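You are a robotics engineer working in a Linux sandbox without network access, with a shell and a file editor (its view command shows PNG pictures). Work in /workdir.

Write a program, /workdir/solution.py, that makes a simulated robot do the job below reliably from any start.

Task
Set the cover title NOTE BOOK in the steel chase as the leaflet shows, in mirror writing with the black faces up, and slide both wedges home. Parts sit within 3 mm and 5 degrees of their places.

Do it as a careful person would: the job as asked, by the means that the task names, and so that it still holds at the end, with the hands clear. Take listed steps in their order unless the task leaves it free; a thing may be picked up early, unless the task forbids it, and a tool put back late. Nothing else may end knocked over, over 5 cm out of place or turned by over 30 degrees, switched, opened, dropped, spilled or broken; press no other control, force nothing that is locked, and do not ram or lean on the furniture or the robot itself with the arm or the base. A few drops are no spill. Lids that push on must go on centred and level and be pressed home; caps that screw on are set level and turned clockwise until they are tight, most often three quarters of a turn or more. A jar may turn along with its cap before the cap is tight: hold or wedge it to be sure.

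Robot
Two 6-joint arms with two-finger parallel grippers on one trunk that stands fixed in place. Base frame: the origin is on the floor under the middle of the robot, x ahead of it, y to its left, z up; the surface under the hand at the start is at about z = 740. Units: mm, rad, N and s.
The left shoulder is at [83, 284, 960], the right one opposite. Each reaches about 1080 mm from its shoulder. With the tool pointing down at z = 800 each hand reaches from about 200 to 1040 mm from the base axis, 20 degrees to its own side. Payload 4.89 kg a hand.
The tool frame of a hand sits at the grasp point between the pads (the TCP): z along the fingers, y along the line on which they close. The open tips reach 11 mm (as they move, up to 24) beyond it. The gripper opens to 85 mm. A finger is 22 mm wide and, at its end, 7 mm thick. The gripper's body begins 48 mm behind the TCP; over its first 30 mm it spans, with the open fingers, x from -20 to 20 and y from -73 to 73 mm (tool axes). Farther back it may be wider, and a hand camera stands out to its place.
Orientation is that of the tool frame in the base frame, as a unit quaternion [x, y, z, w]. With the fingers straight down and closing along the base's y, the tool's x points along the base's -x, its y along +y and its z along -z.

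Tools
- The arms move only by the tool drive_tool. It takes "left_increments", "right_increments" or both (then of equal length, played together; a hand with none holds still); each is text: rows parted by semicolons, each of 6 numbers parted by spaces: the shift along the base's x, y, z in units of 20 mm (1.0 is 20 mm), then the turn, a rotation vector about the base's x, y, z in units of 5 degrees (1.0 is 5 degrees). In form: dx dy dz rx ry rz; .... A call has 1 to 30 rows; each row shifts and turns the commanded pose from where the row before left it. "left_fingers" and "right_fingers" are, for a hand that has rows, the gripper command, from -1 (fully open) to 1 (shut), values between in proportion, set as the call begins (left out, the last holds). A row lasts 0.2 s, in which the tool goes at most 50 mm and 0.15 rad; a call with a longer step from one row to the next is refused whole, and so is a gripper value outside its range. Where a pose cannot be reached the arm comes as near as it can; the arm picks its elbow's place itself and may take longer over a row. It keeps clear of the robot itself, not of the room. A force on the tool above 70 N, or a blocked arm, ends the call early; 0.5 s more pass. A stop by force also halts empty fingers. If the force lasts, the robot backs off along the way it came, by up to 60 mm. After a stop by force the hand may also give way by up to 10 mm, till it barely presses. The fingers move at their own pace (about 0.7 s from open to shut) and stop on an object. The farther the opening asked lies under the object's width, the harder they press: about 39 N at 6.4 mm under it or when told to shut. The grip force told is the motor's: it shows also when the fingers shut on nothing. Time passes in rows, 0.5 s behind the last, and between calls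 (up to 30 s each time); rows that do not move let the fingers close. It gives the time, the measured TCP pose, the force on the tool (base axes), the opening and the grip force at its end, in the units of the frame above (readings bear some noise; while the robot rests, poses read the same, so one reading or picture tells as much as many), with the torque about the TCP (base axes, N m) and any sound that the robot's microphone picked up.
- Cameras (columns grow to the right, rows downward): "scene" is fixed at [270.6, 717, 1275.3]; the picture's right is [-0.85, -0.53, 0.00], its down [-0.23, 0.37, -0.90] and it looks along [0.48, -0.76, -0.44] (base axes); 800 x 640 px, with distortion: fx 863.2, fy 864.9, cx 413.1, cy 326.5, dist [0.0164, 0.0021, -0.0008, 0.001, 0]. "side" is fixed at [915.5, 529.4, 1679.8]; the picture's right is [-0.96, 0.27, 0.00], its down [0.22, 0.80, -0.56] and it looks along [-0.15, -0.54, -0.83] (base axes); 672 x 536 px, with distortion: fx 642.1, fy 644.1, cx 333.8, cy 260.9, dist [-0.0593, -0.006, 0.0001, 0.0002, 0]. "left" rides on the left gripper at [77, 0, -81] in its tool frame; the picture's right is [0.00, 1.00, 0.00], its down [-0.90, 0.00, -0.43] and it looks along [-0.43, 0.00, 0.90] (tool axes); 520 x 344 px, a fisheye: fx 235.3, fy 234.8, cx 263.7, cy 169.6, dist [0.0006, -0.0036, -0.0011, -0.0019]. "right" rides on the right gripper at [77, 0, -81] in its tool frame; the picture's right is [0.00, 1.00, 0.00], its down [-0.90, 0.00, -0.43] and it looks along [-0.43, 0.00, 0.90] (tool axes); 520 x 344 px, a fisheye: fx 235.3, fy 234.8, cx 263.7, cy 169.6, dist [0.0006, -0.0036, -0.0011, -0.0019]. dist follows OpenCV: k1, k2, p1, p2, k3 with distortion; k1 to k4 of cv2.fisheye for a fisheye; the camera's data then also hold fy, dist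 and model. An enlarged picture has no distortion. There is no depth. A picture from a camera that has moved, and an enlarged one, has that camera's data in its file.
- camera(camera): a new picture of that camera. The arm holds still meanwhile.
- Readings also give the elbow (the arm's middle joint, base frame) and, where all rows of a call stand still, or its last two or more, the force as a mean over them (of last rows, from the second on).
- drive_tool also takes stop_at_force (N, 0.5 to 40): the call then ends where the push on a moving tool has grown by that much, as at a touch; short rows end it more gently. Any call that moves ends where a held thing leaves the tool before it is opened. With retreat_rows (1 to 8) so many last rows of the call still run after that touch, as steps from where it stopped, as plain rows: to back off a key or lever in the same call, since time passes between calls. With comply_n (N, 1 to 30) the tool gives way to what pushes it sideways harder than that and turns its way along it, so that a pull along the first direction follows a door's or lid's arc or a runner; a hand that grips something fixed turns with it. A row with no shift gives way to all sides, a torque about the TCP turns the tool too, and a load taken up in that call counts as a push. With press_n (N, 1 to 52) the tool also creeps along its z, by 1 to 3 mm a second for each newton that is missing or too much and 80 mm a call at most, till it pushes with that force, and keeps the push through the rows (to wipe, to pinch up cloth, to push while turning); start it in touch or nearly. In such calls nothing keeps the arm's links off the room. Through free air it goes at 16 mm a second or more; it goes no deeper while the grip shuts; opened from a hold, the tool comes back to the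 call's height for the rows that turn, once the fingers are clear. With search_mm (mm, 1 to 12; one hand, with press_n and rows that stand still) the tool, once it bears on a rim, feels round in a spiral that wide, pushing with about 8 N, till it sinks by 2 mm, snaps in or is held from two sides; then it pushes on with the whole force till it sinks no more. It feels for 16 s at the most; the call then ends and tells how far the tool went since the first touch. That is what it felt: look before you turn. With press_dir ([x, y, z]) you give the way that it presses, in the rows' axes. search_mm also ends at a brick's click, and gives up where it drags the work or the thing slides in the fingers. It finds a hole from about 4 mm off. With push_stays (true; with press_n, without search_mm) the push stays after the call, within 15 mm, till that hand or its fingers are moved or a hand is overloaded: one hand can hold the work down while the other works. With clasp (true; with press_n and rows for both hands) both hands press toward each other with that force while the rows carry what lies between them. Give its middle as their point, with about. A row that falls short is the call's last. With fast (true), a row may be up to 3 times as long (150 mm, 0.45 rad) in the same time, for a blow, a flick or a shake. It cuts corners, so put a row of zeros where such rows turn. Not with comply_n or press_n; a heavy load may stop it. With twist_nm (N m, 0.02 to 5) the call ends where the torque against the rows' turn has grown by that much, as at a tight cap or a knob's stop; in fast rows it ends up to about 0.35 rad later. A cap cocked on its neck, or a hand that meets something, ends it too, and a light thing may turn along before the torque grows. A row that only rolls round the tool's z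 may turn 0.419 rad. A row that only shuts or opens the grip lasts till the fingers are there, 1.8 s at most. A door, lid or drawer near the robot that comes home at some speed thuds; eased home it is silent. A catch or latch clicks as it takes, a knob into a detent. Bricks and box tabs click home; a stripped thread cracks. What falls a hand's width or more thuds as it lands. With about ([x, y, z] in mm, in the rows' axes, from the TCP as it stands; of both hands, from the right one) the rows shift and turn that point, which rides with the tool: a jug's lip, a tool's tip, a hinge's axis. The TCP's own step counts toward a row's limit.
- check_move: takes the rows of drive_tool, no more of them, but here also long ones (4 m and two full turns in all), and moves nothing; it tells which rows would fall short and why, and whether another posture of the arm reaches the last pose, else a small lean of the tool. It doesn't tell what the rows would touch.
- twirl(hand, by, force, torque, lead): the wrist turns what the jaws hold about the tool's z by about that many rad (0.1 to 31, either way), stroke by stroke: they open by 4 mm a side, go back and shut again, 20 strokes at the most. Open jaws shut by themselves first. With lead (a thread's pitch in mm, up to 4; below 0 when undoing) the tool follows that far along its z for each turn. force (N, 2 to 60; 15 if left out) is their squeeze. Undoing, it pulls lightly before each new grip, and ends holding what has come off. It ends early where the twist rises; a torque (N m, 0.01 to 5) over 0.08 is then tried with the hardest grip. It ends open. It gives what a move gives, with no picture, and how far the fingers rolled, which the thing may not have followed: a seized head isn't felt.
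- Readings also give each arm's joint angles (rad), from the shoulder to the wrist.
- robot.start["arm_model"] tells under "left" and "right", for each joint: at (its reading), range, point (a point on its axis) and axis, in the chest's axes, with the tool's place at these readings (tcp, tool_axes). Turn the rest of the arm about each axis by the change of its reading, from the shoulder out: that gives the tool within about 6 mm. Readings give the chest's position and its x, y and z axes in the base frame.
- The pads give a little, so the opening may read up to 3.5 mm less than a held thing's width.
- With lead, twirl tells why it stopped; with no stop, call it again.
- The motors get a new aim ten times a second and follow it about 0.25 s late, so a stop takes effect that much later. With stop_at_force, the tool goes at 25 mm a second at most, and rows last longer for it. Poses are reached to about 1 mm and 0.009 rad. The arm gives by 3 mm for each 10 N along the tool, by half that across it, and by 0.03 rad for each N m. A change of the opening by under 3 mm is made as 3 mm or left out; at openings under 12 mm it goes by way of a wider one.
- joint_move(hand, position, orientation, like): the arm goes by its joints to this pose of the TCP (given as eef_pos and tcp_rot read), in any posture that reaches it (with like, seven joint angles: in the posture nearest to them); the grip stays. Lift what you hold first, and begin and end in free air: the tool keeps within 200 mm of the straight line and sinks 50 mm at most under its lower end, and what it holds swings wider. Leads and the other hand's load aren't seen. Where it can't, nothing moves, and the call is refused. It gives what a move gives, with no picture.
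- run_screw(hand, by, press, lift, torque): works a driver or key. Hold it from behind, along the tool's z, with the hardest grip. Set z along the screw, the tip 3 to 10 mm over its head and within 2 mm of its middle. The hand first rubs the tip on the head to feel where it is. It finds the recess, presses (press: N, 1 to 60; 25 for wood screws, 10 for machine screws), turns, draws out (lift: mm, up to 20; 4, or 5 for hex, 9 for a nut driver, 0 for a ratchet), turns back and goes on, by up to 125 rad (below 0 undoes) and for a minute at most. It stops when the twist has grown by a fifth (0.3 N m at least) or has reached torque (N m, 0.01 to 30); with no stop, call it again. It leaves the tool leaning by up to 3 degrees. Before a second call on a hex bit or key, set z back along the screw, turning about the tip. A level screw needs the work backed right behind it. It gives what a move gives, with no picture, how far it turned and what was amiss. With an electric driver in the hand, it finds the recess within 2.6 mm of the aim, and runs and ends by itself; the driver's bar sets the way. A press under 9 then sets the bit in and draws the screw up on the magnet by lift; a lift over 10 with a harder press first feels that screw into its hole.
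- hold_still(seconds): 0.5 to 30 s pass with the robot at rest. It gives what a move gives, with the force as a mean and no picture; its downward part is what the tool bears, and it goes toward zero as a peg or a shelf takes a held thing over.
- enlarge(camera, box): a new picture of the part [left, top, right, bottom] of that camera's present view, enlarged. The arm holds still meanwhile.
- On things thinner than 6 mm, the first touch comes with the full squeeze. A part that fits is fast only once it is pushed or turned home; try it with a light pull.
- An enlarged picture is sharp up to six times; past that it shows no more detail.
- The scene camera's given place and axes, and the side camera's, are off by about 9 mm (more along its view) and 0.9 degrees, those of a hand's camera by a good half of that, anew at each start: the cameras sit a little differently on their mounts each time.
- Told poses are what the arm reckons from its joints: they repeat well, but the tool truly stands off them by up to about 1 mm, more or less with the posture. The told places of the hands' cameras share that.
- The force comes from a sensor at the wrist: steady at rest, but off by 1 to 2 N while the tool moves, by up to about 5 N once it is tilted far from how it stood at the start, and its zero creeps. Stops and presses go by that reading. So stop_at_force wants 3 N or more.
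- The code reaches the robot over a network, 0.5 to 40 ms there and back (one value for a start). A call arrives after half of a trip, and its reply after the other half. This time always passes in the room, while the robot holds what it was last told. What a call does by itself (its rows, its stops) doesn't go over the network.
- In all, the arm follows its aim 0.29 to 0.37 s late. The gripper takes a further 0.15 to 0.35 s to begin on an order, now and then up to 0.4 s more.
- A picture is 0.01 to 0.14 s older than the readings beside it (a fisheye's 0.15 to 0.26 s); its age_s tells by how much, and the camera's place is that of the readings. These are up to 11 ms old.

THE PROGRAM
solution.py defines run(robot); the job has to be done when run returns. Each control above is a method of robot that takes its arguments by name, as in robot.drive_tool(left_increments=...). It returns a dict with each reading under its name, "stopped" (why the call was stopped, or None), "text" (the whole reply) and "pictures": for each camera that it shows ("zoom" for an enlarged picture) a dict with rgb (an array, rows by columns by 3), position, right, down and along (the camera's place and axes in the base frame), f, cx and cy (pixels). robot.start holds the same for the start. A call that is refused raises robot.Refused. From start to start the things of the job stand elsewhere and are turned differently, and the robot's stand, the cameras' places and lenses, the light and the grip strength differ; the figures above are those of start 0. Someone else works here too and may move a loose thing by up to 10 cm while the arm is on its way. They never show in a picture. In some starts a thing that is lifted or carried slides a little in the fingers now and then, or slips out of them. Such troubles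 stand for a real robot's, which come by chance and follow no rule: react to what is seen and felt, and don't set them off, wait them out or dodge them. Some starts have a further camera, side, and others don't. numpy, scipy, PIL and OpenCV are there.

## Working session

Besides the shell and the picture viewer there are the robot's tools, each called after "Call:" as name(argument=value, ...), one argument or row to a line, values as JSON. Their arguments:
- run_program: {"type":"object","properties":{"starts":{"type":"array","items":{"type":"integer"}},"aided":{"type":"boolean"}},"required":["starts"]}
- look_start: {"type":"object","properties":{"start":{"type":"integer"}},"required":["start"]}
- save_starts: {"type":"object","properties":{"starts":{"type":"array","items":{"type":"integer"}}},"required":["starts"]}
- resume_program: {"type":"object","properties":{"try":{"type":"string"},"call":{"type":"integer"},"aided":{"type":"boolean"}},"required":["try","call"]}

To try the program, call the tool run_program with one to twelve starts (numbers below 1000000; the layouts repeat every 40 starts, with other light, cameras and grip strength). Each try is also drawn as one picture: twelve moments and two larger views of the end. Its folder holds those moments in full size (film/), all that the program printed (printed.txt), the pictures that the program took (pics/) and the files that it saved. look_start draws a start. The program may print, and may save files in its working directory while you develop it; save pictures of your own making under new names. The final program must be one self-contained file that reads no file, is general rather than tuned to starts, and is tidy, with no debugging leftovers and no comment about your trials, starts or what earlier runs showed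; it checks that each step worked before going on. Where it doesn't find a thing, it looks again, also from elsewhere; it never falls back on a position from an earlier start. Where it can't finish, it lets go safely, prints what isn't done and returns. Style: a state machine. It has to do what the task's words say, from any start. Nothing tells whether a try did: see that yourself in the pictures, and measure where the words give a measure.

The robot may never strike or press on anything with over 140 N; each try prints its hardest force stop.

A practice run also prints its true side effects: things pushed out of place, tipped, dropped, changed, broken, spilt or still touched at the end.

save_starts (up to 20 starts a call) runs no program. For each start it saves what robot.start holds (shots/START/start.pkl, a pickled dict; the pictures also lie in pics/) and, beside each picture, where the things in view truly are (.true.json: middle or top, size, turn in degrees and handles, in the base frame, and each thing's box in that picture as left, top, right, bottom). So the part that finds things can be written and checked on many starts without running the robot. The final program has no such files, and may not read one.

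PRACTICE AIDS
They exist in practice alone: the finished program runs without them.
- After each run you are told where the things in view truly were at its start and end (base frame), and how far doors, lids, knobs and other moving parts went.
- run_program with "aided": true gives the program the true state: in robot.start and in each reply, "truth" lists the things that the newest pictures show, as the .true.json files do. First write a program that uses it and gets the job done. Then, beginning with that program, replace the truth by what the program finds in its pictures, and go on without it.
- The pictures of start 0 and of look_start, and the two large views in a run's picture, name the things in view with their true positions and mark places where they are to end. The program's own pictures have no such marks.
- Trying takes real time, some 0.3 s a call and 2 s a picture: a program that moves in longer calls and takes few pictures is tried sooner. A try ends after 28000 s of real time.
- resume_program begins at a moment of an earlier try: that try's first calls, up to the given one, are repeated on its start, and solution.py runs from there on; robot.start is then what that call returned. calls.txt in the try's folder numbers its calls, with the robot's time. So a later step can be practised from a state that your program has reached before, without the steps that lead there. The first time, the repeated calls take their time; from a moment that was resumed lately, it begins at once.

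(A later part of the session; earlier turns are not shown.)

```bash
cd /workdir; cat src/f_arm.py src/g_grips.py
```

```text
# ---------------------------------------------------------------- the arms

SHOULDERS = {"left": np.array([60.0, 420.0, 960.0]), "right": np.array([60.0, -420.0, 960.0])}
PARKED = {"left": pose((540, 440, 1090), DOWN), "right": pose((540, -470, 1090), DOWN)}
WIDEST = 85.0
FINGER = 22.0
RELEASE = 5.0  # how much wider than a part the fingers open to leave it in the chase


class Trouble(Exception):
    """A step did not go as planned."""


def tip_reach(opening):
    """How far the fingertips stand beyond the TCP; they swing on links."""
    return np.sqrt(57.0 ** 2 - ((opening - 13.5) / 2) ** 2) - 33.7


def finger_thickness(from_tip):
    return min(7 + 0.2 * from_tip, 12.0)


def make_hand():
    """Points on the hand: x, y, z in the tool's frame, and how they follow the shut and the open fingers."""
    rows = []
    for side, x, up in itertools.product((-1, 1), np.linspace(-11, 11, 5), (0, 4, 9, 15, 23, 36)):
        rows += [(x, side * out * finger_thickness(up), -up, side * (1 - out), side * out, 1) for out in (0, 0.5, 1)]
    rows += [(x, side * 28, -46, 0, side, 1) for side in (-1, 1) for x in (-16, 0, 16)]
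    body = [box_corners((-24, 0, 24), np.linspace(-76, 76, 7), (-46, -80)),
            box_corners((62, 100), (-19, 19), (-68, -108)), box_corners((-60,), (-28, 0, 28), (-60, -118))]
    body += [np.column_stack([50 * COMPASS[::4], np.full(10, z)]) for z in (-70, -125, -180)]
    return np.array(rows + [(*point, 0, 0, 0) for point in np.concatenate(body)])


HAND = make_hand()
BALL = 66 * unit(np.array([p for p in box_corners((-1, 0, 1), (-1, 0, 1), (-1, 0)) if p.any()]))


def hand_points(shut, opening):
    """Points of the hand with its fingers anywhere between two openings, or a stack of such."""
    shut, opening = (np.asarray(width, float)[..., None] for width in np.broadcast_arrays(shut, opening))
    y = HAND[:, 1] + (HAND[:, 3] * shut + HAND[:, 4] * opening) / 2
    return np.stack([np.broadcast_to(HAND[:, 0], y.shape), y, HAND[:, 2] + HAND[:, 5] * tip_reach(shut)], axis=-1)


def finger_solids(opening):
    """Boxes around the fingers and their links, as they stand in the camera's view."""
    inner, tip = opening / 2 - 1, tip_reach(opening)
    return [box for s in (-1, 1) for box in (box_corners((-12, 12), (s * inner, s * (inner + 14)), (tip - 42, tip + 1)),
                                             box_corners((-16, 16), (s * (inner - 6), s * 73), (-78, tip - 37)))]


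def way_out(tools):
    """The steepest direction in which the open fingers slide off a part."""
    closing = tools[..., :3, 1]
    return unit(UP - closing * closing[..., 2:])


class Arm:
    """One arm with its hand and camera."""

    def __init__(self, robot, side):
        self.robot, self.side, self.reading = robot, side, robot.start
        self.shoulder = SHOULDERS[side]
        self.lens = robot.start["pictures"][side]
        self.mount = inverse(self.tool) @ camera_pose(self.lens)
        self.camera = Camera()
        self.load = None  # corners of what it holds, in the tool's frame
        self.width = None

    @property
    def tool(self):
        rotation = Rotation.from_quat(self.reading[self.side + "_tcp_rot"]).as_matrix()
        return pose(self.reading[self.side + "_eef_pos"], rotation)

    @property
    def opening(self):
        return float(self.reading[self.side + "_opening"])

    @property
    def force(self):
        return np.array(self.reading[self.side + "_wrist_force"], float)

    # -- what it can reach

    def bearing(self, points):
        """Direction from the shoulder in degrees, and level distance."""
        out = points - self.shoulder
        return np.degrees(np.arctan2(out[..., 1], out[..., 0])), np.hypot(out[..., 0], out[..., 1])

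    def wrist(self, tools):
        """For a stack of tool poses: the joints of the wrist, and the mm of reach left over (below 0: none)."""
        outward = 1 if self.side == "left" else -1
        along = tools[:, :3, 2]
        last = tools[:, :3, 3] - 242 * along
        bearing, far = self.bearing(last)
        pan = np.radians(bearing) + outward * np.arcsin(134 / np.maximum(far, 135))
        sideways = np.column_stack([-np.sin(pan), np.cos(pan), 0 * pan])
        link = np.cross(along, sideways)
        middle = last - 100 * unit(link)
        first = middle + outward * 134 * sideways
        rolled_over = (tools[:, :3, 0] * unit(link)).sum(axis=1) > np.cos(np.radians(16))
        awkward = rolled_over | (np.linalg.norm(link, axis=1) < 0.35) | (far < 300) | (outward * last[:, 1] < -230)
        spare = 808 - np.linalg.norm(first - self.shoulder, axis=1)
        return np.stack([last, middle, first], axis=1), np.where(awkward, -1000, spare)

    def clearance(self, terrain, tools, points):
        """The margin that these points of the tool and the wrist keep at each pose; -1 if none, or out of reach."""
        joints, spare = self.wrist(tools)
        result, within = np.full(len(tools), -1.0), spare >= 0
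        if within.any():
            balls = (joints[within][:, :, None] + BALL).reshape(within.sum(), -1, 3)
            carried = apply(tools[within], points if points.ndim == 2 else points[within])
            result[within] = terrain.clearance(np.concatenate([carried, balls], axis=1))
        return result

    def drawn_in(self, tool):
        """The pose, moved towards the shoulder if it lies too far out."""
        inward = unit((self.shoulder - tool[:3, 3]) * [1, 1, 0])
        for _ in range(4):
            spare = self.wrist(tool[None])[1][0]
            if -500 < spare < 3:
                tool = shifted(tool, inward * (6 - spare))
        return tool

    # -- moving

    def between(self, start, end, step=35.0):
        """Poses in a line to the end, a row apart, that turn the way on which the wrist does not roll over."""
        leans, headings = [], []
        for tool in (start, end):
            lean = Rotation.align_vectors([tool[:3, 2]], [-UP])[0]
            bearing = self.bearing(tool[:3, 3])[0]
            leans.append(lean.as_rotvec(degrees=True))
            headings.append(bearing + wrap(yaw_of(lean.as_matrix().T @ tool[:3, :3] @ DOWN) - bearing))
        turning = np.linalg.norm(leans[1] - leans[0]) + abs(headings[1] - headings[0])
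        count = int(max(distance(start, end) / step, turning / 7.5)) + 1
        shares = np.arange(1, count + 1)[:, None] / count
        rotations = (Rotation.from_rotvec(leans[0] + shares * (leans[1] - leans[0]), degrees=True)
                     * Rotation.from_rotvec(UP * (headings[0] + shares * (headings[1] - headings[0])), degrees=True))
        positions = start[:3, 3] + shares * (end[:3, 3] - start[:3, 3])
        return np.array([pose(p, r @ DOWN) for p, r in zip(positions, rotations.as_matrix())])

    def through(self, stations, step=35.0):
        ends = [self.tool, *stations]
        legs = [self.between(a, b, step) for a, b in zip(ends, ends[1:]) if not np.allclose(a, b)]
        return np.concatenate(legs or [ends[-1][None]])

    def drive(self, path, opening=None, **options):
        """Takes the tool through these poses, a row each. Tells whether it was stopped."""
        if opening is not None:
            options[self.side + "_fingers"] = float(np.clip(1 - 2 * opening / WIDEST, -1, 1))
        for first in range(0, len(path), 30):
            poses = np.concatenate([[self.tool], path[first:first + 30]])
            turns = Rotation.from_matrix(poses[1:, :3, :3] @ poses[:-1, :3, :3].transpose(0, 2, 1))
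            rows = np.hstack([np.diff(poses[:, :3, 3], axis=0) / 20, turns.as_rotvec(degrees=True) / 5]).round(5)
            options[self.side + "_increments"] = ";".join(" ".join(f"{v + 0:.5f}" for v in row) for row in rows)
            self.reading = self.robot.drive_tool(**options)
            if self.load is not None and self.opening < self.width - 4:
                self.load = None
                raise Trouble("the part slipped out of the fingers")
            if self.reading["stopped"]:
                return True
        return False

    def move(self, *stations, opening=None, step=35.0):
        """Goes through free air, and comes to rest."""
        path = self.through(stations, step)
        stopped = self.drive(np.concatenate([path, path[-1:]]), opening)
        if stopped or distance(self.tool, path[-1]) > 6 or angle_between(self.tool, path[-1]) > 3:
            raise Trouble("the arm did not get there: " + str(self.reading["stopped"]))

    def feel(self, goal, force, slow=10.0):
        """Goes straight on, the last mm slowly, until it meets this force. Tells whether it did."""
        start = self.tool
        rest = distance(start, goal) - slow
        brisk = shifted(goal, unit(start[:3, 3] - goal[:3, 3]) * slow)
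        path = [self.between(start, brisk, 4.5), self.between(brisk, goal, 1.2)] if rest > 1 else \
            [self.between(start, goal, 1.2)]
        return self.drive(np.concatenate(path), stop_at_force=force)

    def press(self, goal, force):
        """Like feel, but it makes up for what the arm gives under a load."""
        way, unloaded = unit((goal - self.tool)[:3, 3]), self.force
        for _ in range(5):
            load = (unloaded - self.force) @ way
            if load < 0.8 * force and (goal - self.tool)[:3, 3] @ way < 0.25:
                return False
            if load >= 0.8 * force or self.feel(goal, max(force - load, 3), slow=14):
                return True
        return False

    def fingers(self, opening):
        if opening > 0:
            self.load = None
        self.drive([self.tool], opening)

    def route(self, terrain, goal, opening, level, detours, shunned):
        """Stations of a short free way to a pose, or None. A load is kept from over the shunned points."""
        points = hand_points(*sorted([self.opening, opening]))
        if self.load is not None:
            points = np.concatenate([points, self.load, (self.load[:, None] + self.load).reshape(-1, 3) / 2])
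        ends = np.array([self.tool, goal])
        at_ends = self.clearance(terrain, ends, points)
        best, least = None, np.inf
        for height in (0, 100, 150, 230, 330):
            raised = [self.drawn_in(shifted(end, UP * max(level + height - end[2, 3], 0))) for end in ends]
            turning = self.between(*raised, step=1e3)
            halfway = turning[(len(turning) - 1) // 2][:3, :3]
            for detour in ([], *detours):
                aside = [pose([*point[:2], max(p[2, 3] for p in raised)], halfway) for point in detour]
                stations = [raised[0], *aside, raised[1], goal]
                length = sum(distance(a, b) for a, b in zip([self.tool] + stations, stations))
                if length >= least:
                    continue
                path = self.through(stations, 12.0)
                if self.load is not None and len(shunned):
                    loads = apply(path, self.load.mean(axis=0, keepdims=True))
                    gaps = np.linalg.norm((loads - shunned)[..., :2], axis=2).min(axis=1)
                    length += 6 * np.maximum(24 - gaps, 0).sum()
                near_end = np.linalg.norm(path[:, None, :3, 3] - ends[:, :3, 3], axis=2) < 30
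                needed = np.where(near_end, np.minimum(at_ends, 3), 8).min(axis=1)
                if length < least and (self.clearance(terrain, path, points) >= needed).all():
                    best, least = stations, length
        return best

    # -- looking

    def viewpoints(self, terrain, target, away):
        """Free poses of the tool from which the camera sees the target from so far away."""
        bearing = self.bearing(target)[0]
        tools = []
        for lean, heading in itertools.product((0, 16, 32), range(-120, 121, 30)):
            rotation = turn("z", bearing) @ turn("y", -lean) @ turn("z", heading) @ DOWN
            for across, down in itertools.product((-0.4, 0, 0.4), (-0.25, -0.08, 0.1)):
                seen = apply(self.mount, away * unit(np.array([across, down, 1])))
                tools.append(pose(target - rotation @ seen, rotation))
        tools = np.array(tools)
        eyes = apply(tools, self.mount[None, :3, 3])
        sight = target + np.linspace(0.3, 1, 8)[:, None] * (eyes - target)
        free = self.clearance(terrain, shifted(tools, -10 * UP), hand_points(0, WIDEST)) >= 8
        return tools[free & (terrain.clearance(sight) >= 5) & (self.wrist(tools)[1] > 5)]

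    def look(self, target, radius):
        """An enlarged picture of what lies within the radius of a point."""
        local = apply(inverse(self.tool @ self.mount), target)
        off_axis = np.arctan2(np.hypot(*local[:2]), local[2])
        middle = np.array([self.lens["cx"], self.lens["cy"]]) + self.lens["f"] * off_axis * unit(local[:2])
        half = self.lens["f"] * np.arctan(radius / np.linalg.norm(local))
        size = np.array(self.lens["rgb"].shape[1::-1]) - 1
        box = np.concatenate([np.clip(middle - half, 0, size - 40), np.clip(middle + half, 40, size)])
        reply = self.robot.enlarge(camera=self.side, box=[round(edge) for edge in box])
        hand = finger_solids(self.opening) + ([] if self.load is None else [self.load])
        return View(reply["pictures"]["zoom"], self.camera, [apply(self.tool, solid) for solid in hand])
# ---------------------------------------------------------------- planning grips

OPPOSITE_FACES = ((0, 1), (2, 4), (3, 5))
STEEPEST = 62.0  # degrees that the tool may lean


class Grips:
    """Ways to hold a part: tool poses in the part's frame, widths, and how good each is."""

    def __init__(self, tools, widths, merits):
        self.tools, self.widths, self.merits = tools, widths, merits

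    def __getitem__(self, chosen):
        return Grips(self.tools[chosen], self.widths[chosen], self.merits[chosen])

    def __len__(self):
        return len(self.widths)


def grips_between(kind, first, second):
    """The grips with the pads on these two faces, at every pitch and depth."""
    closing = unit(kind.normals[first] - kind.normals[second])
    forward = np.eye(3)[0 if first == 0 else 2]
    plane = np.array([forward, np.cross(closing, forward)])
    faces = kind.solid[np.array(kind.FACES)[[first, second]]]
    shared = cv2.intersectConvexConvex(*(hull(face @ plane.T) for face in faces))[1][:, 0]
    low, high = shared.min(axis=0), shared.max(axis=0)
    spots = box_corners(*(np.arange(a + 0.75, b, 1.5) for a, b in zip(low, high)), [0])[:, :2]
    spots = spots[[depth_inside(shared, spot) > 0 for spot in spots]]
    sides = [(face[0] - spots @ plane) @ normal / (closing @ normal)
             for face, normal in zip(faces, kind.normals[[first, second]])]
    tips = box_corners(*(np.linspace(a - 4, b + 4, 15 if b - a < 40 else 23) for a, b in zip(low, high)), [0])[:, :2]
    tools, widths, merits = [], [], []
    for pitch in np.radians(np.arange(0, 360, 15)):
        along = np.array([np.cos(pitch), np.sin(pitch)])
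        offsets = spots - tips[:, None]
        under = (np.abs(offsets @ along + 17) < 17) & (np.abs(offsets @ [-along[1], along[0]]) < FINGER / 2)
        for tip, covered in zip(tips, under):
            area = covered.sum() * 1.5 ** 2
            if area < 35:
                continue
            width, middle = (sides[0] - sides[1])[covered].max(), (sides[0] + sides[1])[covered].mean() / 2
            if width > WIDEST - 15:
                continue
            z = along @ plane
            position = tip @ plane + middle * closing - tip_reach(width) * z
            if ((kind.solid - position) @ z).min() < -42:
                continue
            lever = np.linalg.norm(spots[covered].mean(axis=0))
            for y in (closing, -closing):
                tools.append(pose(position, np.column_stack([np.cross(y, z), y, z])))
                widths.append(width)
                merits.append(1.5 * np.sqrt(min(area / 260, 1)) - 0.012 * lever - 0.003 * width)
    return tools, widths, merits


@functools.cache
def grips_of(kind):
    columns = zip(*(grips_between(kind, *pair) for pair in OPPOSITE_FACES))
    return Grips(*(np.array(sum(column, [])) for column in columns))


@functools.cache
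def turnovers(kind):
    """For each face: the faces that one grip can turn it onto, and how many such turns the part is from upright."""
    def can_turn(a, b):
        axis = np.cross(kind.normals[a], kind.normals[b])
        return np.linalg.norm(axis) > 0.9 and np.ptp(kind.solid @ unit(axis)) < WIDEST - 15 and kind.stands_on(b)

    onto = [[b for b in range(6) if can_turn(a, b)] for a in range(6)]
    steps = [0 if kind.upright(pose(rotation=kind.resting(face))) else 9 for face in range(6)]
    for _ in range(4):
        steps = [min([steps[a]] + [steps[b] + 1 for b in onto[a]]) for a in range(6)]
    return onto, steps


def ways_to_pick(arm, terrain, part, botched):
    """The grips that get at the part, their merits counting the room; and the openings to come with.

    botched: poses of the tool at which a pick has failed.
    """
    grips = grips_of(part.kind)
    grips = grips[lean_of(part.place @ grips.tools) < STEEPEST]
    tools = part.place @ grips.tools
    spare = np.minimum(*(arm.wrist(shifted(tools, rise * UP))[1] for rise in (0, 30)))
    tips = apply(tools, hand_points(grips.widths, grips.widths)[:, HAND[:, 2] == 0][:, :30])
    possible = (spare >= 0) & (terrain.clearance(tips) >= 0)
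    grips, tools, spare = grips[possible], tools[possible], spare[possible]
    rooms = []
    for gap in (7.0, 4.0):
        points = hand_points(grips.widths, grips.widths + 2 * gap)
        clear = [arm.clearance(terrain, shifted(tools, rise * way_out(tools)), points) for rise in (0, 18)]
        rooms.append(np.minimum(np.minimum(*clear), gap - 2))
    room = np.maximum(*rooms)
    botches = sum((np.linalg.norm((tools - tool)[:, :3, 3], axis=1) < 20) & (tools[:, :3, 2] @ tool[:3, 2] > 0.9)
                  & (np.abs(tools[:, :3, 1] @ tool[:3, 1]) > 0.9) for tool in botched)
    grips.merits = grips.merits + 0.45 * np.sqrt(np.maximum(room, 0)) - 0.008 * lean_of(tools) \
        + 0.01 * np.minimum(spare, 25) - 0.5 * botches
    openings = grips.widths + np.where(rooms[0] >= rooms[1], 14, 8)
    usable = (room >= 0) & (botches < 2)
    return grips[usable], openings[usable]


def ways_to_land(arm, terrain, chase, slot, grips):
    """Yields (index of grip, merit, pose of the part as it lands, pose after the slide) for setting it in the chase."""
    kind = slot.kind
    underside = along_outline(kind.corners[4:], 14) + 6 * UP
    for landing, twin in itertools.product(slot.landings, kind.symmetries):
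        places = chase @ landing @ twin, chase @ slot.slid(landing) @ twin
        chosen = np.flatnonzero(lean_of(places[0] @ grips.tools) < (8 if len(grips) > 1 else 25))
        own_room = terrain.clearance(apply(chase @ landing, underside)[None])[0]
        if own_room < 0 or not len(chosen):
            continue
        some = grips[chosen]
        points = hand_points(some.widths, some.widths + RELEASE)
        down, slid = (arm.clearance(terrain, place @ some.tools, points) for place in places)
        merits = some.merits + 0.35 * np.sqrt(np.clip(np.minimum(down, own_room), 0, 3)) \
            + 0.35 * np.sqrt(np.clip(slid, 0, 2)) - 0.8 * (slid < 0)
        for index, merit in zip(chosen[down >= 0], merits[down >= 0]):
            yield index, merit, *places


def way_to_rest(arm, terrain, kind, face, grips, spots):
    """The best (index of grip, pose of the part) for laying it on this face at one of these spots, or None."""
    rest = pose(rotation=kind.resting(face))
    rest = shifted(rest, -kind.lowest(rest) * UP)
    tools = rest @ grips.tools
    lowest = apply(tools, hand_points(grips.widths, grips.widths + 10))[..., 2].min(axis=1)
    merits = grips.merits + 0.3 * np.sqrt(np.clip(lowest - 1.5, 0, 4)) - 0.008 * lean_of(tools)
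    order = [i for i in np.argsort(-merits) if lowest[i] > 2 and lean_of(tools[i]) < STEEPEST]
    by_attitude = {tuple(tools[i, :3, :3].round(1).ravel()): i for i in order[::-1]}
    onto, steps = turnovers(kind)
    next_axis = np.cross(kind.normals[face], kind.normals[min(onto[face], key=steps.__getitem__)])
    for index in sorted(by_attitude.values(), key=lambda i: -merits[i]):
        places = np.array([flat(*spot, yaw) @ rest for spot in spots for yaw in range(0, 360, 15)])
        tools = places @ grips.tools[index]
        points = hand_points(grips.widths[index], grips.widths[index] + 10)
        down, lifted = (arm.clearance(terrain, shifted(tools, rise * UP), points) for rise in (0, 10))
        free = (down >= 0) & (lifted >= 8) & (arm.wrist(shifted(tools, 50 * UP))[1] > 10)
        cost = np.repeat(np.arange(len(spots)), 24) * 0.15 + 0.5 * tools[:, 0, 0] + 0.5 * np.abs(tools[:, 0, 2])
        cost += (steps[face] > 0) * 2 * np.abs(places[:, 1, :3] @ next_axis)
        if free.any():
            return index, places[np.where(free, cost, np.inf).argmin()]
    return None


def way_to_push(arm, terrain, chase, slot, way):
    """Where the shut fingers begin and end a push of the slot's part, and whether that takes it home; or None.

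    They push with their narrow, upright sides, as low as they can so that the part does not tip.
    """
    across = np.cross(UP, way)
    outline = along_outline(apply(slot.place, slot.kind.corners[4:]), 60)
    travel, middle = slot.short_of_home(way), slot.place[:3, 3] @ across
    options = []
    for height, offset, heading in itertools.product((3.0, WALL + 2.3), np.arange(-12, 12.1, 1.0), (0, 180)):
        aside = np.abs(outline @ across - middle - offset)
        behind = outline[aside < 7] @ way
        bearing = outline[aside < 7][behind < behind.min() + 3] @ across if len(behind) else [0]
        if np.ptp(bearing) < 3.5 or height > 0.8 * np.ptp(outline @ way) and height > WALL:
            continue
        start = ((outline[aside < 11] @ way).min() - FINGER / 2 - 3.5) * way + (middle + offset) * across
        rotation = turn("z", heading + np.degrees(np.arctan2(way[1], way[0]))) @ DOWN
        length = 3.5 + (min(travel, 20) if height > WALL else travel)
        options.append((chase @ pose(start + (height + tip_reach(0)) * UP, rotation), length,
                        -0.08 * abs(offset) - 1.5 * (height > WALL)))
    if not options:
        return None
    starts, lengths, merits = map(np.array, zip(*options))
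    direction = chase[:3, :3] @ way
    strokes = np.outer(lengths - 4, direction)
    room = np.min([arm.clearance(terrain, shifted(starts, share * strokes), hand_points(0, 0))
                   for share in (0, 0.5, 1)], axis=0)
    merits += 0.5 * np.sqrt(np.clip(room, 0, 2)) + 0.2 * starts[:, :3, 0] @ arm.tool[:3, 0]
    if room.max() < 0:
        return None
    best = np.where(room >= 0, merits, -np.inf).argmax()
    return starts[best], shifted(starts[best], direction * lengths[best]), lengths[best] >= travel


def way_to_drag(arm, terrain, part):
    """Where the shut fingertips press on a part's top, and the shift that leaves it the most room; or None."""
    kind, place = part.kind, part.place
    roofs = apply(place, kind.solid)[np.array(kind.FACES)]
    top = roofs[(kind.normals @ place[2, :3]).argmax()].mean(axis=0)
    inner = apply(place, kind.corners - 1.5 * np.sign(kind.corners))
    underside = along_outline(inner[list(kind.FACES[kind.face_down(place)])], 12) + 2 * UP
    around = (underside[::3, None] + at_height(16 * COMPASS[::5], 0)).reshape(-1, 3)
    bearing = arm.bearing(top)[0]
    tools = np.array([pose(top + offset, turn("z", bearing) @ turn("y", -lean) @ turn("z", heading) @ DOWN)
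                      for lean in (0, 25) for heading in range(-90, 90, 15)
                      for offset in box_corners((0, -4, 4), (0, -4, 4), [0])]) @ pose(-tip_reach(0) * UP)
    tools = shifted(tools, np.outer(top[2] - apply(tools, hand_points(0, 0))[..., 2].min(axis=1), UP))
    merits = []
    shifts = [length * direction for length in (16, 32) for direction in at_height(COMPASS[::2], 0)]
    for shift in shifts:
        swept = (underside + np.linspace(0.2, 1, 9)[:, None, None] * shift).reshape(1, -1, 3)
        room = (terrain.height(around + shift) < underside[:, 2].min()).mean()
        tippy = np.ptp(underside @ unit(shift)) < 0.5 * np.ptp(inner[:, 2])
        nearer = unit(arm.shoulder - top) @ unit(shift)
        merits.append(room - 0.3 * tippy + 0.05 * nearer if terrain.clearance(swept)[0] >= 0 else -np.inf)
    for index in np.argsort(merits)[::-1][:np.isfinite(merits).sum()]:
        room = np.min([arm.clearance(terrain, shifted(tools, share * shifts[index] + UP), hand_points(0, 0))
                       for share in (0, 0.5, 1)], axis=0)
        if room.max() >= 0:
            best = np.where(room >= 0, np.minimum(room, 2) - 0.1 * lean_of(tools), -np.inf).argmax()
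            return tools[best], shifts[index]
    return None
```

```bash
cd /workdir; cat src/h_shop.py
```

```text
# ---------------------------------------------------------------- what is known about the table

RIM_TO_CHASE = pose((-CHASE_INSIDE[0] / 2, CHASE_INSIDE[1] / 2, -WALL))


def facing_like(rim, yaw):
    """The chase is the same both ways round: the way that is nearer to this yaw."""
    return rim if abs(wrap(yaw_of(rim) - yaw)) <= 90 else rim @ flat(0, 0, 0, 180)


class Part:
    """A loose part: at first a patch of some material, and once inspected a kind with a pose."""

    def __init__(self, material, outline=None, middle=None, area=None):
        self.material, self.outline, self.middle, self.area = material, outline, middle, area
        self.kind = self.place = None
        self.moved = False
        self.failures = 0

    def lies(self, kind, place):
        self.kind, self.place, self.area = kind, place, kind.areas[kind.face_down(place)]
        self.middle, self.outline = place[:3, 3], apply(place, kind.solid)

    def sure(self):
        """Whether its kind is beyond doubt; a letter has to show its face for that."""
        return self.kind is not None and (self.kind.name not in LETTERS or self.kind.upright(self.place))

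    def radius(self):
        return np.linalg.norm(self.outline - self.middle, axis=1).max()

    def solid(self):
        return self.outline if self.kind else np.concatenate([self.outline - 18 * UP, self.outline + 6 * UP])

    def roofs(self):
        return self.kind.roofs(self.place) if self.kind else [self.outline + 12 * UP]


class Workshop:
    """The chase, the forme and the loose parts as far as they are known, and the ways to learn more."""

    def __init__(self, robot):
        self.arms = {side: Arm(robot, side) for side in SHOULDERS}
        self.arm = None   # the one at work; the other is parked
        self.level = TABLE + BOARD
        self.site = self.rim = None
        self.slots, self.loose = make_slots(), []
        self.misses = []  # places at which no part could be made out

    @property
    def chase(self):
        return self.rim @ RIM_TO_CHASE

    def filled(self):
        return [slot for slot in self.slots if slot.place is not None]

    def next_slot(self):
        return next((slot for slot in self.slots if slot.place is None), None)

    def top_of(self, slot):
        return apply(self.chase @ slot.place, slot.kind.solid[:4])

    def chase_outline(self, size=CHASE_OUTSIDE):
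        return apply(self.rim, at_height(np.array(rectangle(*size)), 0))

    def in_chase(self, point):
        return depth_inside(self.chase_outline(), point) > 0

    def solids(self, without=None, material=None):
        """The corners of all parts, or all of one material, whose poses are known."""
        known = [(slot.kind, self.chase @ slot.place) for slot in self.filled()]
        known += [(part.kind, part.place) for part in self.loose if part.kind and part is not without]
        return [apply(place, kind.solid) for kind, place in known if material in (None, kind.material)]

    def terrain(self, without=None):
        outer, inner = self.chase_outline(), self.chase_outline(CHASE_INSIDE)
        roofs = self.site.roofs() + [inner - WALL * UP]
        roofs += [np.array([outer[i - 1], outer[i], inner[i], inner[i - 1]]) for i in range(4)]
        roofs += [roof for part in self.loose if part is not without for roof in part.roofs()]
        roofs += [roof for slot in self.filled() if slot is not without
                  for roof in slot.kind.roofs(self.chase @ slot.place)]
        return Terrain(self.level - BOARD, roofs)

    def resting_spots(self, terrain, part):
        """Free spots on the board or the table before it, in easy reach of the right hand; the best first."""
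        points = box_corners(np.arange(420, self.site.foot - 70, 15), np.arange(-480, 121, 15), [0])
        points = points[[depth_inside(self.site.table, point) > 30 for point in points]]
        points[:, 2] = terrain.height(points)
        room = np.maximum(terrain.room(points, self.level), terrain.room(points, self.level - BOARD))
        room -= np.linalg.norm(part.kind.size) / 2
        far = self.arms["right"].bearing(points)[1]
        cost = 0.15 * np.linalg.norm(points - part.middle, axis=1) - 2 * np.minimum(room, 70) \
            + 0.1 * np.linalg.norm(points - self.rim[:3, 3], axis=1) + 0.5 * np.abs(far - np.clip(far, 520, 720))
        usable = (room > 18) & (far > 430) & (far < 820)
        spots = []
        for point in points[usable][np.argsort(cost[usable])]:
            if len(spots) < 10 and all(np.linalg.norm(point - spot) > 60 for spot in spots):
                spots.append(point)
        return spots

    # -- getting about

    def use(self, side):
        if self.arm not in (None, self.arms[side]):
            self.travel(PARKED[self.arm.side], WIDEST)
        self.arm = self.arms[side]
        return self.arm

    def arm_for(self, point):
        right, left = (self.arms[side].bearing(point)[1] for side in ("right", "left"))
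        return self.use("right" if right < max(850, left) and point[1] < 150 else "left")

    def travel(self, goal, opening=None, terrain=None):
        """Takes the working hand to a pose, clear of all that is known; it carries nothing over the forme."""
        arm, stations = self.arm, [goal]
        if self.site is not None:
            corners = self.chase_outline(CHASE_OUTSIDE + 20)
            detours = [*corners[:, None], corners[[3, 0]], corners[[2, 1]], [(self.site.foot - 170, goal[1, 3])]]
            forme = [point for slot in self.filled() for point in along_outline(self.top_of(slot), 10)]
            stations = arm.route(terrain or self.terrain(), goal, arm.opening if opening is None else opening,
                                 self.level, detours, np.array(forme))
            if stations is None:
                raise Trouble("no free way")
        arm.move(*stations, opening=opening, step=40 if arm.load is None else 28)

    def view_of(self, target, radius, away, earlier=(), variety=45.0, slant=24.0):
        """A picture of a point from a handy place that differs from those of the earlier views by up to variety."""
        arm, terrain = self.arm, self.terrain()
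        tools = np.concatenate([arm.viewpoints(terrain, target, away * farther) for farther in (1, 1.3)])
        if not len(tools):
            raise Trouble("no place to look from")
        cameras = tools @ arm.mount
        eyes = cameras[:, :3, 3]
        sights, lengths = unit(eyes - target), np.linalg.norm(eyes - target, axis=1)
        apart = np.full(len(tools), variety)
        for view in earlier:
            turned = degrees_apart(cameras[:, :3, 0], view.told[:3, 0])
            apart = np.minimum(apart, degrees_apart(sights, unit(view.eye - target)) + 0.3 * turned * (variety > 60))
        fingertips = apply(tools, box_corners([11], [-WIDEST / 2, WIDEST / 2], [tip_reach(WIDEST)]))
        beside = degrees_apart(unit(eyes[:, None] - fingertips), sights[:, None]).min(axis=1)
        hidden = np.maximum(np.degrees(np.arctan(0.75 * radius / lengths)) - beside, 0)
        cost = 0.8 * np.abs(degrees_apart(sights, UP) - slant) + 0.25 * lean_of(tools) + 0.3 * (lengths - away)
        cost += 0.04 * sum(degrees_apart(tools[:, :3, 0], heading) for heading in (arm.tool[:3, 0], DOWN[:, 0]))
        if arm.load is not None:
            cost += [100 * self.in_chase(position) for position in tools[:, :3, 3]]
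        self.travel(tools[(cost + 3 * hidden - apart).argmin()], None if arm.load is not None else WIDEST, terrain)
        return arm.look(target, radius)

    # -- finding things

    def overview(self, shift):
        """Pictures of the whole work place from high up."""
        views = []
        for side, rows in (("left", (250,)), ("right", (0, -235, -470))):
            arm, own = self.use(side), []
            for row, y in enumerate(rows):
                for x, lean in ((617, 0), (800, 15))[::-1 if row % 2 else 1]:
                    self.travel(pose((x - abs(shift), y + shift, 1040), turn("y", -lean) @ DOWN), WIDEST)
                    eye = (arm.tool @ arm.mount)[:3, 3]
                    own.append(arm.look(eye - 370 * turn("y", -lean - 11) @ UP, 215))
            if self.site is None:
                arm.camera.balance(own)
            views += own
        return views

    def fallen_in(self, view, material, without):
        """Mask of where a part that has fallen into the chase shows: on top of the forme, or on the floor.

        There lead is grey on grey, and is told by its sharp edges.
        """
        scale = view.scale(self.rim[:3, 3])
        tops = view.paint([self.top_of(slot) for slot in self.filled() if slot.kind.material not in (material, "lead")])
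        mask = morph(tops & (view.share(material) > 0.5), cv2.MORPH_OPEN, 2 * round(5 * scale) + 1)
        if material == "lead":
            inner = self.chase_outline(CHASE_INSIDE - 9)
            floor = view.paint([inner]) & view.paint([inner - WALL * UP]) & ~view.paint(self.solids(without), 4.5)
            rough = np.abs(view.colours(1.0) - view.colours(1.0 + scale))[..., 2] > 0.035
            mask |= morph(rough & floor & view.free(), cv2.MORPH_CLOSE, 2 * round(11 * scale) + 1)
        return mask & view.free()

    def unexplained(self, view, material, z, without=None):
        """The blobs of a material in a view that known things do not account for."""
        ignored = view.paint(self.solids(without, material if material in ("brass", "orange") else None), 2.0)
        if material == "lead":
            steel = np.concatenate([self.chase_outline(), self.chase_outline() - (WALL + FLOOR) * UP])
            paper = np.concatenate([self.site.leaflet, self.site.leaflet - [4, 0, BOARD]])
            ignored |= view.paint([steel, paper], 2.5)
        slot = self.next_slot()
        wanted = without is not None or slot is not None and slot.kind.material == material
        return blobs(view, material, z, ignored, wanted and self.fallen_in(view, material, without))

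    def is_gone(self, part, views):
        """Whether views that ought to show the part do not."""
        others = self.solids(without=part, material=part.material if part.kind else None)
        areas = [view.share(part.material)[view.paint([part.solid()]) & ~view.paint(others, 1.0)].sum()
                 / view.scale(part.middle) ** 2
                 for view in views if view.shows(part.outline).all() and view.steepness(part.middle) > 0.72]
        return bool(areas) and max(areas) < max(0.2 * part.area, 60)

    def likely_middle(self, view, pixel):
        """Where a part lies whose middle shows at this pixel: on top of the forme, on the board or on the table."""
        on_forme, on_board, on_table = (view.on_plane(pixel, self.level + z + 12) for z in (FLOOR + 20, 0, -BOARD))
        if any(depth_inside(self.top_of(slot), on_forme) > 0 for slot in self.filled()):
            return on_forme
        return on_board if depth_inside(self.site.board, on_board) > 0 else on_table

    def take_stock(self, views):
        """Brings the list of loose parts in line with these views."""
        self.loose = [part for part in self.loose if not self.is_gone(part, views)]
        for material in PART_MATERIALS:
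            seen = [(whole + view.steepness(middle), view, outline, middle, area) for view in views
                    for outline, middle, area, whole in self.unexplained(view, material, self.level + 12)
                    if view.steepness(middle) > 0.62 and area < (1800 if material == "lead" else 9000)
                    and self.site.may_hold_part(middle, view.eye)]
            for _, view, outline, middle, area in sorted(seen, key=lambda sighting: -sighting[0]):
                pixel = view.project(middle)
                middle = self.likely_middle(view, pixel)
                part = Part(material, view.on_plane(outline, middle[2]), middle, area)
                part.failures = sum(np.linalg.norm((miss - middle)[:2]) < 20 for miss in self.misses)
                new = all(depth_inside(view.project(other.solid()), pixel) < 0 for other in self.loose)
                if new and (part.failures < 3 or not self.in_chase(middle)):
                    self.loose.append(part)

    def identify(self, part):
        """Looks at a part from several sides for its kind and pose. Tells whether that worked."""
        self.arm_for(part.middle)
        middle, radius = part.middle, part.radius() + 22
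        views, sightings = [], []
        while len(views) < 5:
            slant = (24 if len(views) < 2 else 36) - 10 * (part.failures % 2)
            view = self.view_of(middle, radius, 140 + 0.8 * radius, views, slant=slant)
            views.append(view)
            found = self.unexplained(view, part.material, middle[2], without=part)
            depths = [depth_inside(blob[0], view.project(middle)) / view.scale(middle) for blob in found]
            if max(depths, default=-np.inf) < -15:
                if not sightings:
                    return False
                continue
            outline, _, _, whole = found[np.argmax(depths)]
            sightings.append((view, outline))
            middle, radius = crossing(sightings, middle[2]), radius if whole else min(1.3 * radius, 130)
            if len(sightings) < 2:
                continue
            kind, place, rating = self.make_out(part, sightings, middle)
            if rating < (SURE_RATING if len(views) < 4 else FAIR_RATING):
                continue
            face_shown = max(unit(view.eye - place[:3, 3]) @ place[:3, 2] for view in views) > 0.3
            if kind.glyph is None or face_shown or len(views) >= 4:
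                part.lies(kind, place)
                self.take_stock(views[-2:])
                if part not in self.loose:
                    self.loose.append(part)
                return True
        return False

    def make_out(self, part, sightings, middle):
        """The kind, pose and rating that explain these sightings of a part best."""
        views = [view for view, _ in sightings]
        cover = [solid for solid in self.solids(without=part)
                 if depth_inside(solid, middle) < 0 and solid[:, 2].max() > middle[2] - 3]
        levels = [-BOARD, 0] + [FLOOR, FLOOR + WALL, FLOOR + 18, FLOOR + 24] * self.in_chase(middle)
        levels = self.level + np.array(levels)
        before = [(part.kind, part.place[None])] if part.kind else []
        expected = (part.kind, part.place) if part.moved else None
        guesses = before + guesses_by_outline(part.material, sightings, middle)
        results = [recognise(guesses, views, levels, cover, expected)]
        if results[0][2] < SURE_RATING:
            outline = np.concatenate([view.on_plane(outline, middle[2]) for view, outline in sightings])
            guesses = guesses_by_trial(part.material, views[-3:], outline, levels, cover)
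            results.append(recognise(guesses, views, levels, cover, expected))
        kind, place, rating = max(results, key=lambda result: result[2])
        as_left = expected is not None and kind is part.kind and distance(place, part.place) < 6 \
            and angle_between(kind.nearest_twin(place, part.place), part.place) < 10
        return kind, place, rating + 0.12 * as_left

    def find_chase(self):
        """Finds the chase again after it was not seen where it stood."""
        views = []
        for _ in range(3):
            views.append(self.view_of(self.rim[:3, 3], 240, 330, views, slant=15))
            for guess in (spot_chase(views, self.rim[2, 3]), self.rim):
                rim = guess if guess is None else fit_rim(views, guess, (12, 4, 2))
                if rim is not None:
                    self.rim = facing_like(rim, yaw_of(self.rim))
                    return
        raise Trouble("the chase is not to be found")

    def view_forme(self, earlier):
        """A picture of the forme, by which the chase's pose is brought up to date."""
        views = list(earlier)
        for attempt in range(3):
            if attempt:
                self.find_chase()
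            views.append(self.view_of(apply(self.chase, [80, -60, 15]), 125, 240, views, slant=15))
            rim = fit_rim(views[-1:], self.rim, (5, 2))
            if rim is not None:
                self.rim = rim
                return views[-1]
        raise Trouble("the chase cannot be measured")

    def locate(self, slot, view):
        """Measures where a slot's part lies in the chase, anywhere on its way home. Tells whether it is there."""
        kind, chase = slot.kind, self.chase
        cover = [np.maximum(solid, [-np.inf, -np.inf, chase[2, 3] + kind.height]) for solid in self.solids()
                 if solid[:, 2].max() > chase[2, 3] + kind.height + RELIEF * (kind.glyph is not None) + 0.5]
        evidence = Evidence(kind, [view], (chase @ slot.place)[:3, 3], top_only=True, cover=cover)
        swing, axes = 120 / kind.size.max(), chase[:3, :3]
        results = [evidence.climb(chase @ slot.place, (2, 2, 0, 0, 0, swing), axes)]
        if slot.stirred or results[0][1] < 0.86:
            way = (slot.home - slot.place)[:3, 3] / 2
            spread = (*(np.abs(way[:2]) + 5), 0, 0, 0, 6 + swing)
            results.append(evidence.climb(chase @ slot.home, (2.5, 2.5, 0, 0, 0, swing), axes))
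            results.append(evidence.climb(chase @ shifted(slot.place, way), spread, axes, first=1500))
        place, rating = max(results, key=lambda result: result[1])
        if rating < 0.78 - 0.15 * slot.adoptions:
            return False
        square = pose(place[:3, 3], (chase @ slot.home)[:3, :3])
        square, square_rating = evidence.climb(square, (1, 1, 0, 0, 0, 0), axes)
        slot.place, slot.stirred = inverse(chase) @ (square if square_rating > rating - 0.02 else place), False
        return True
```

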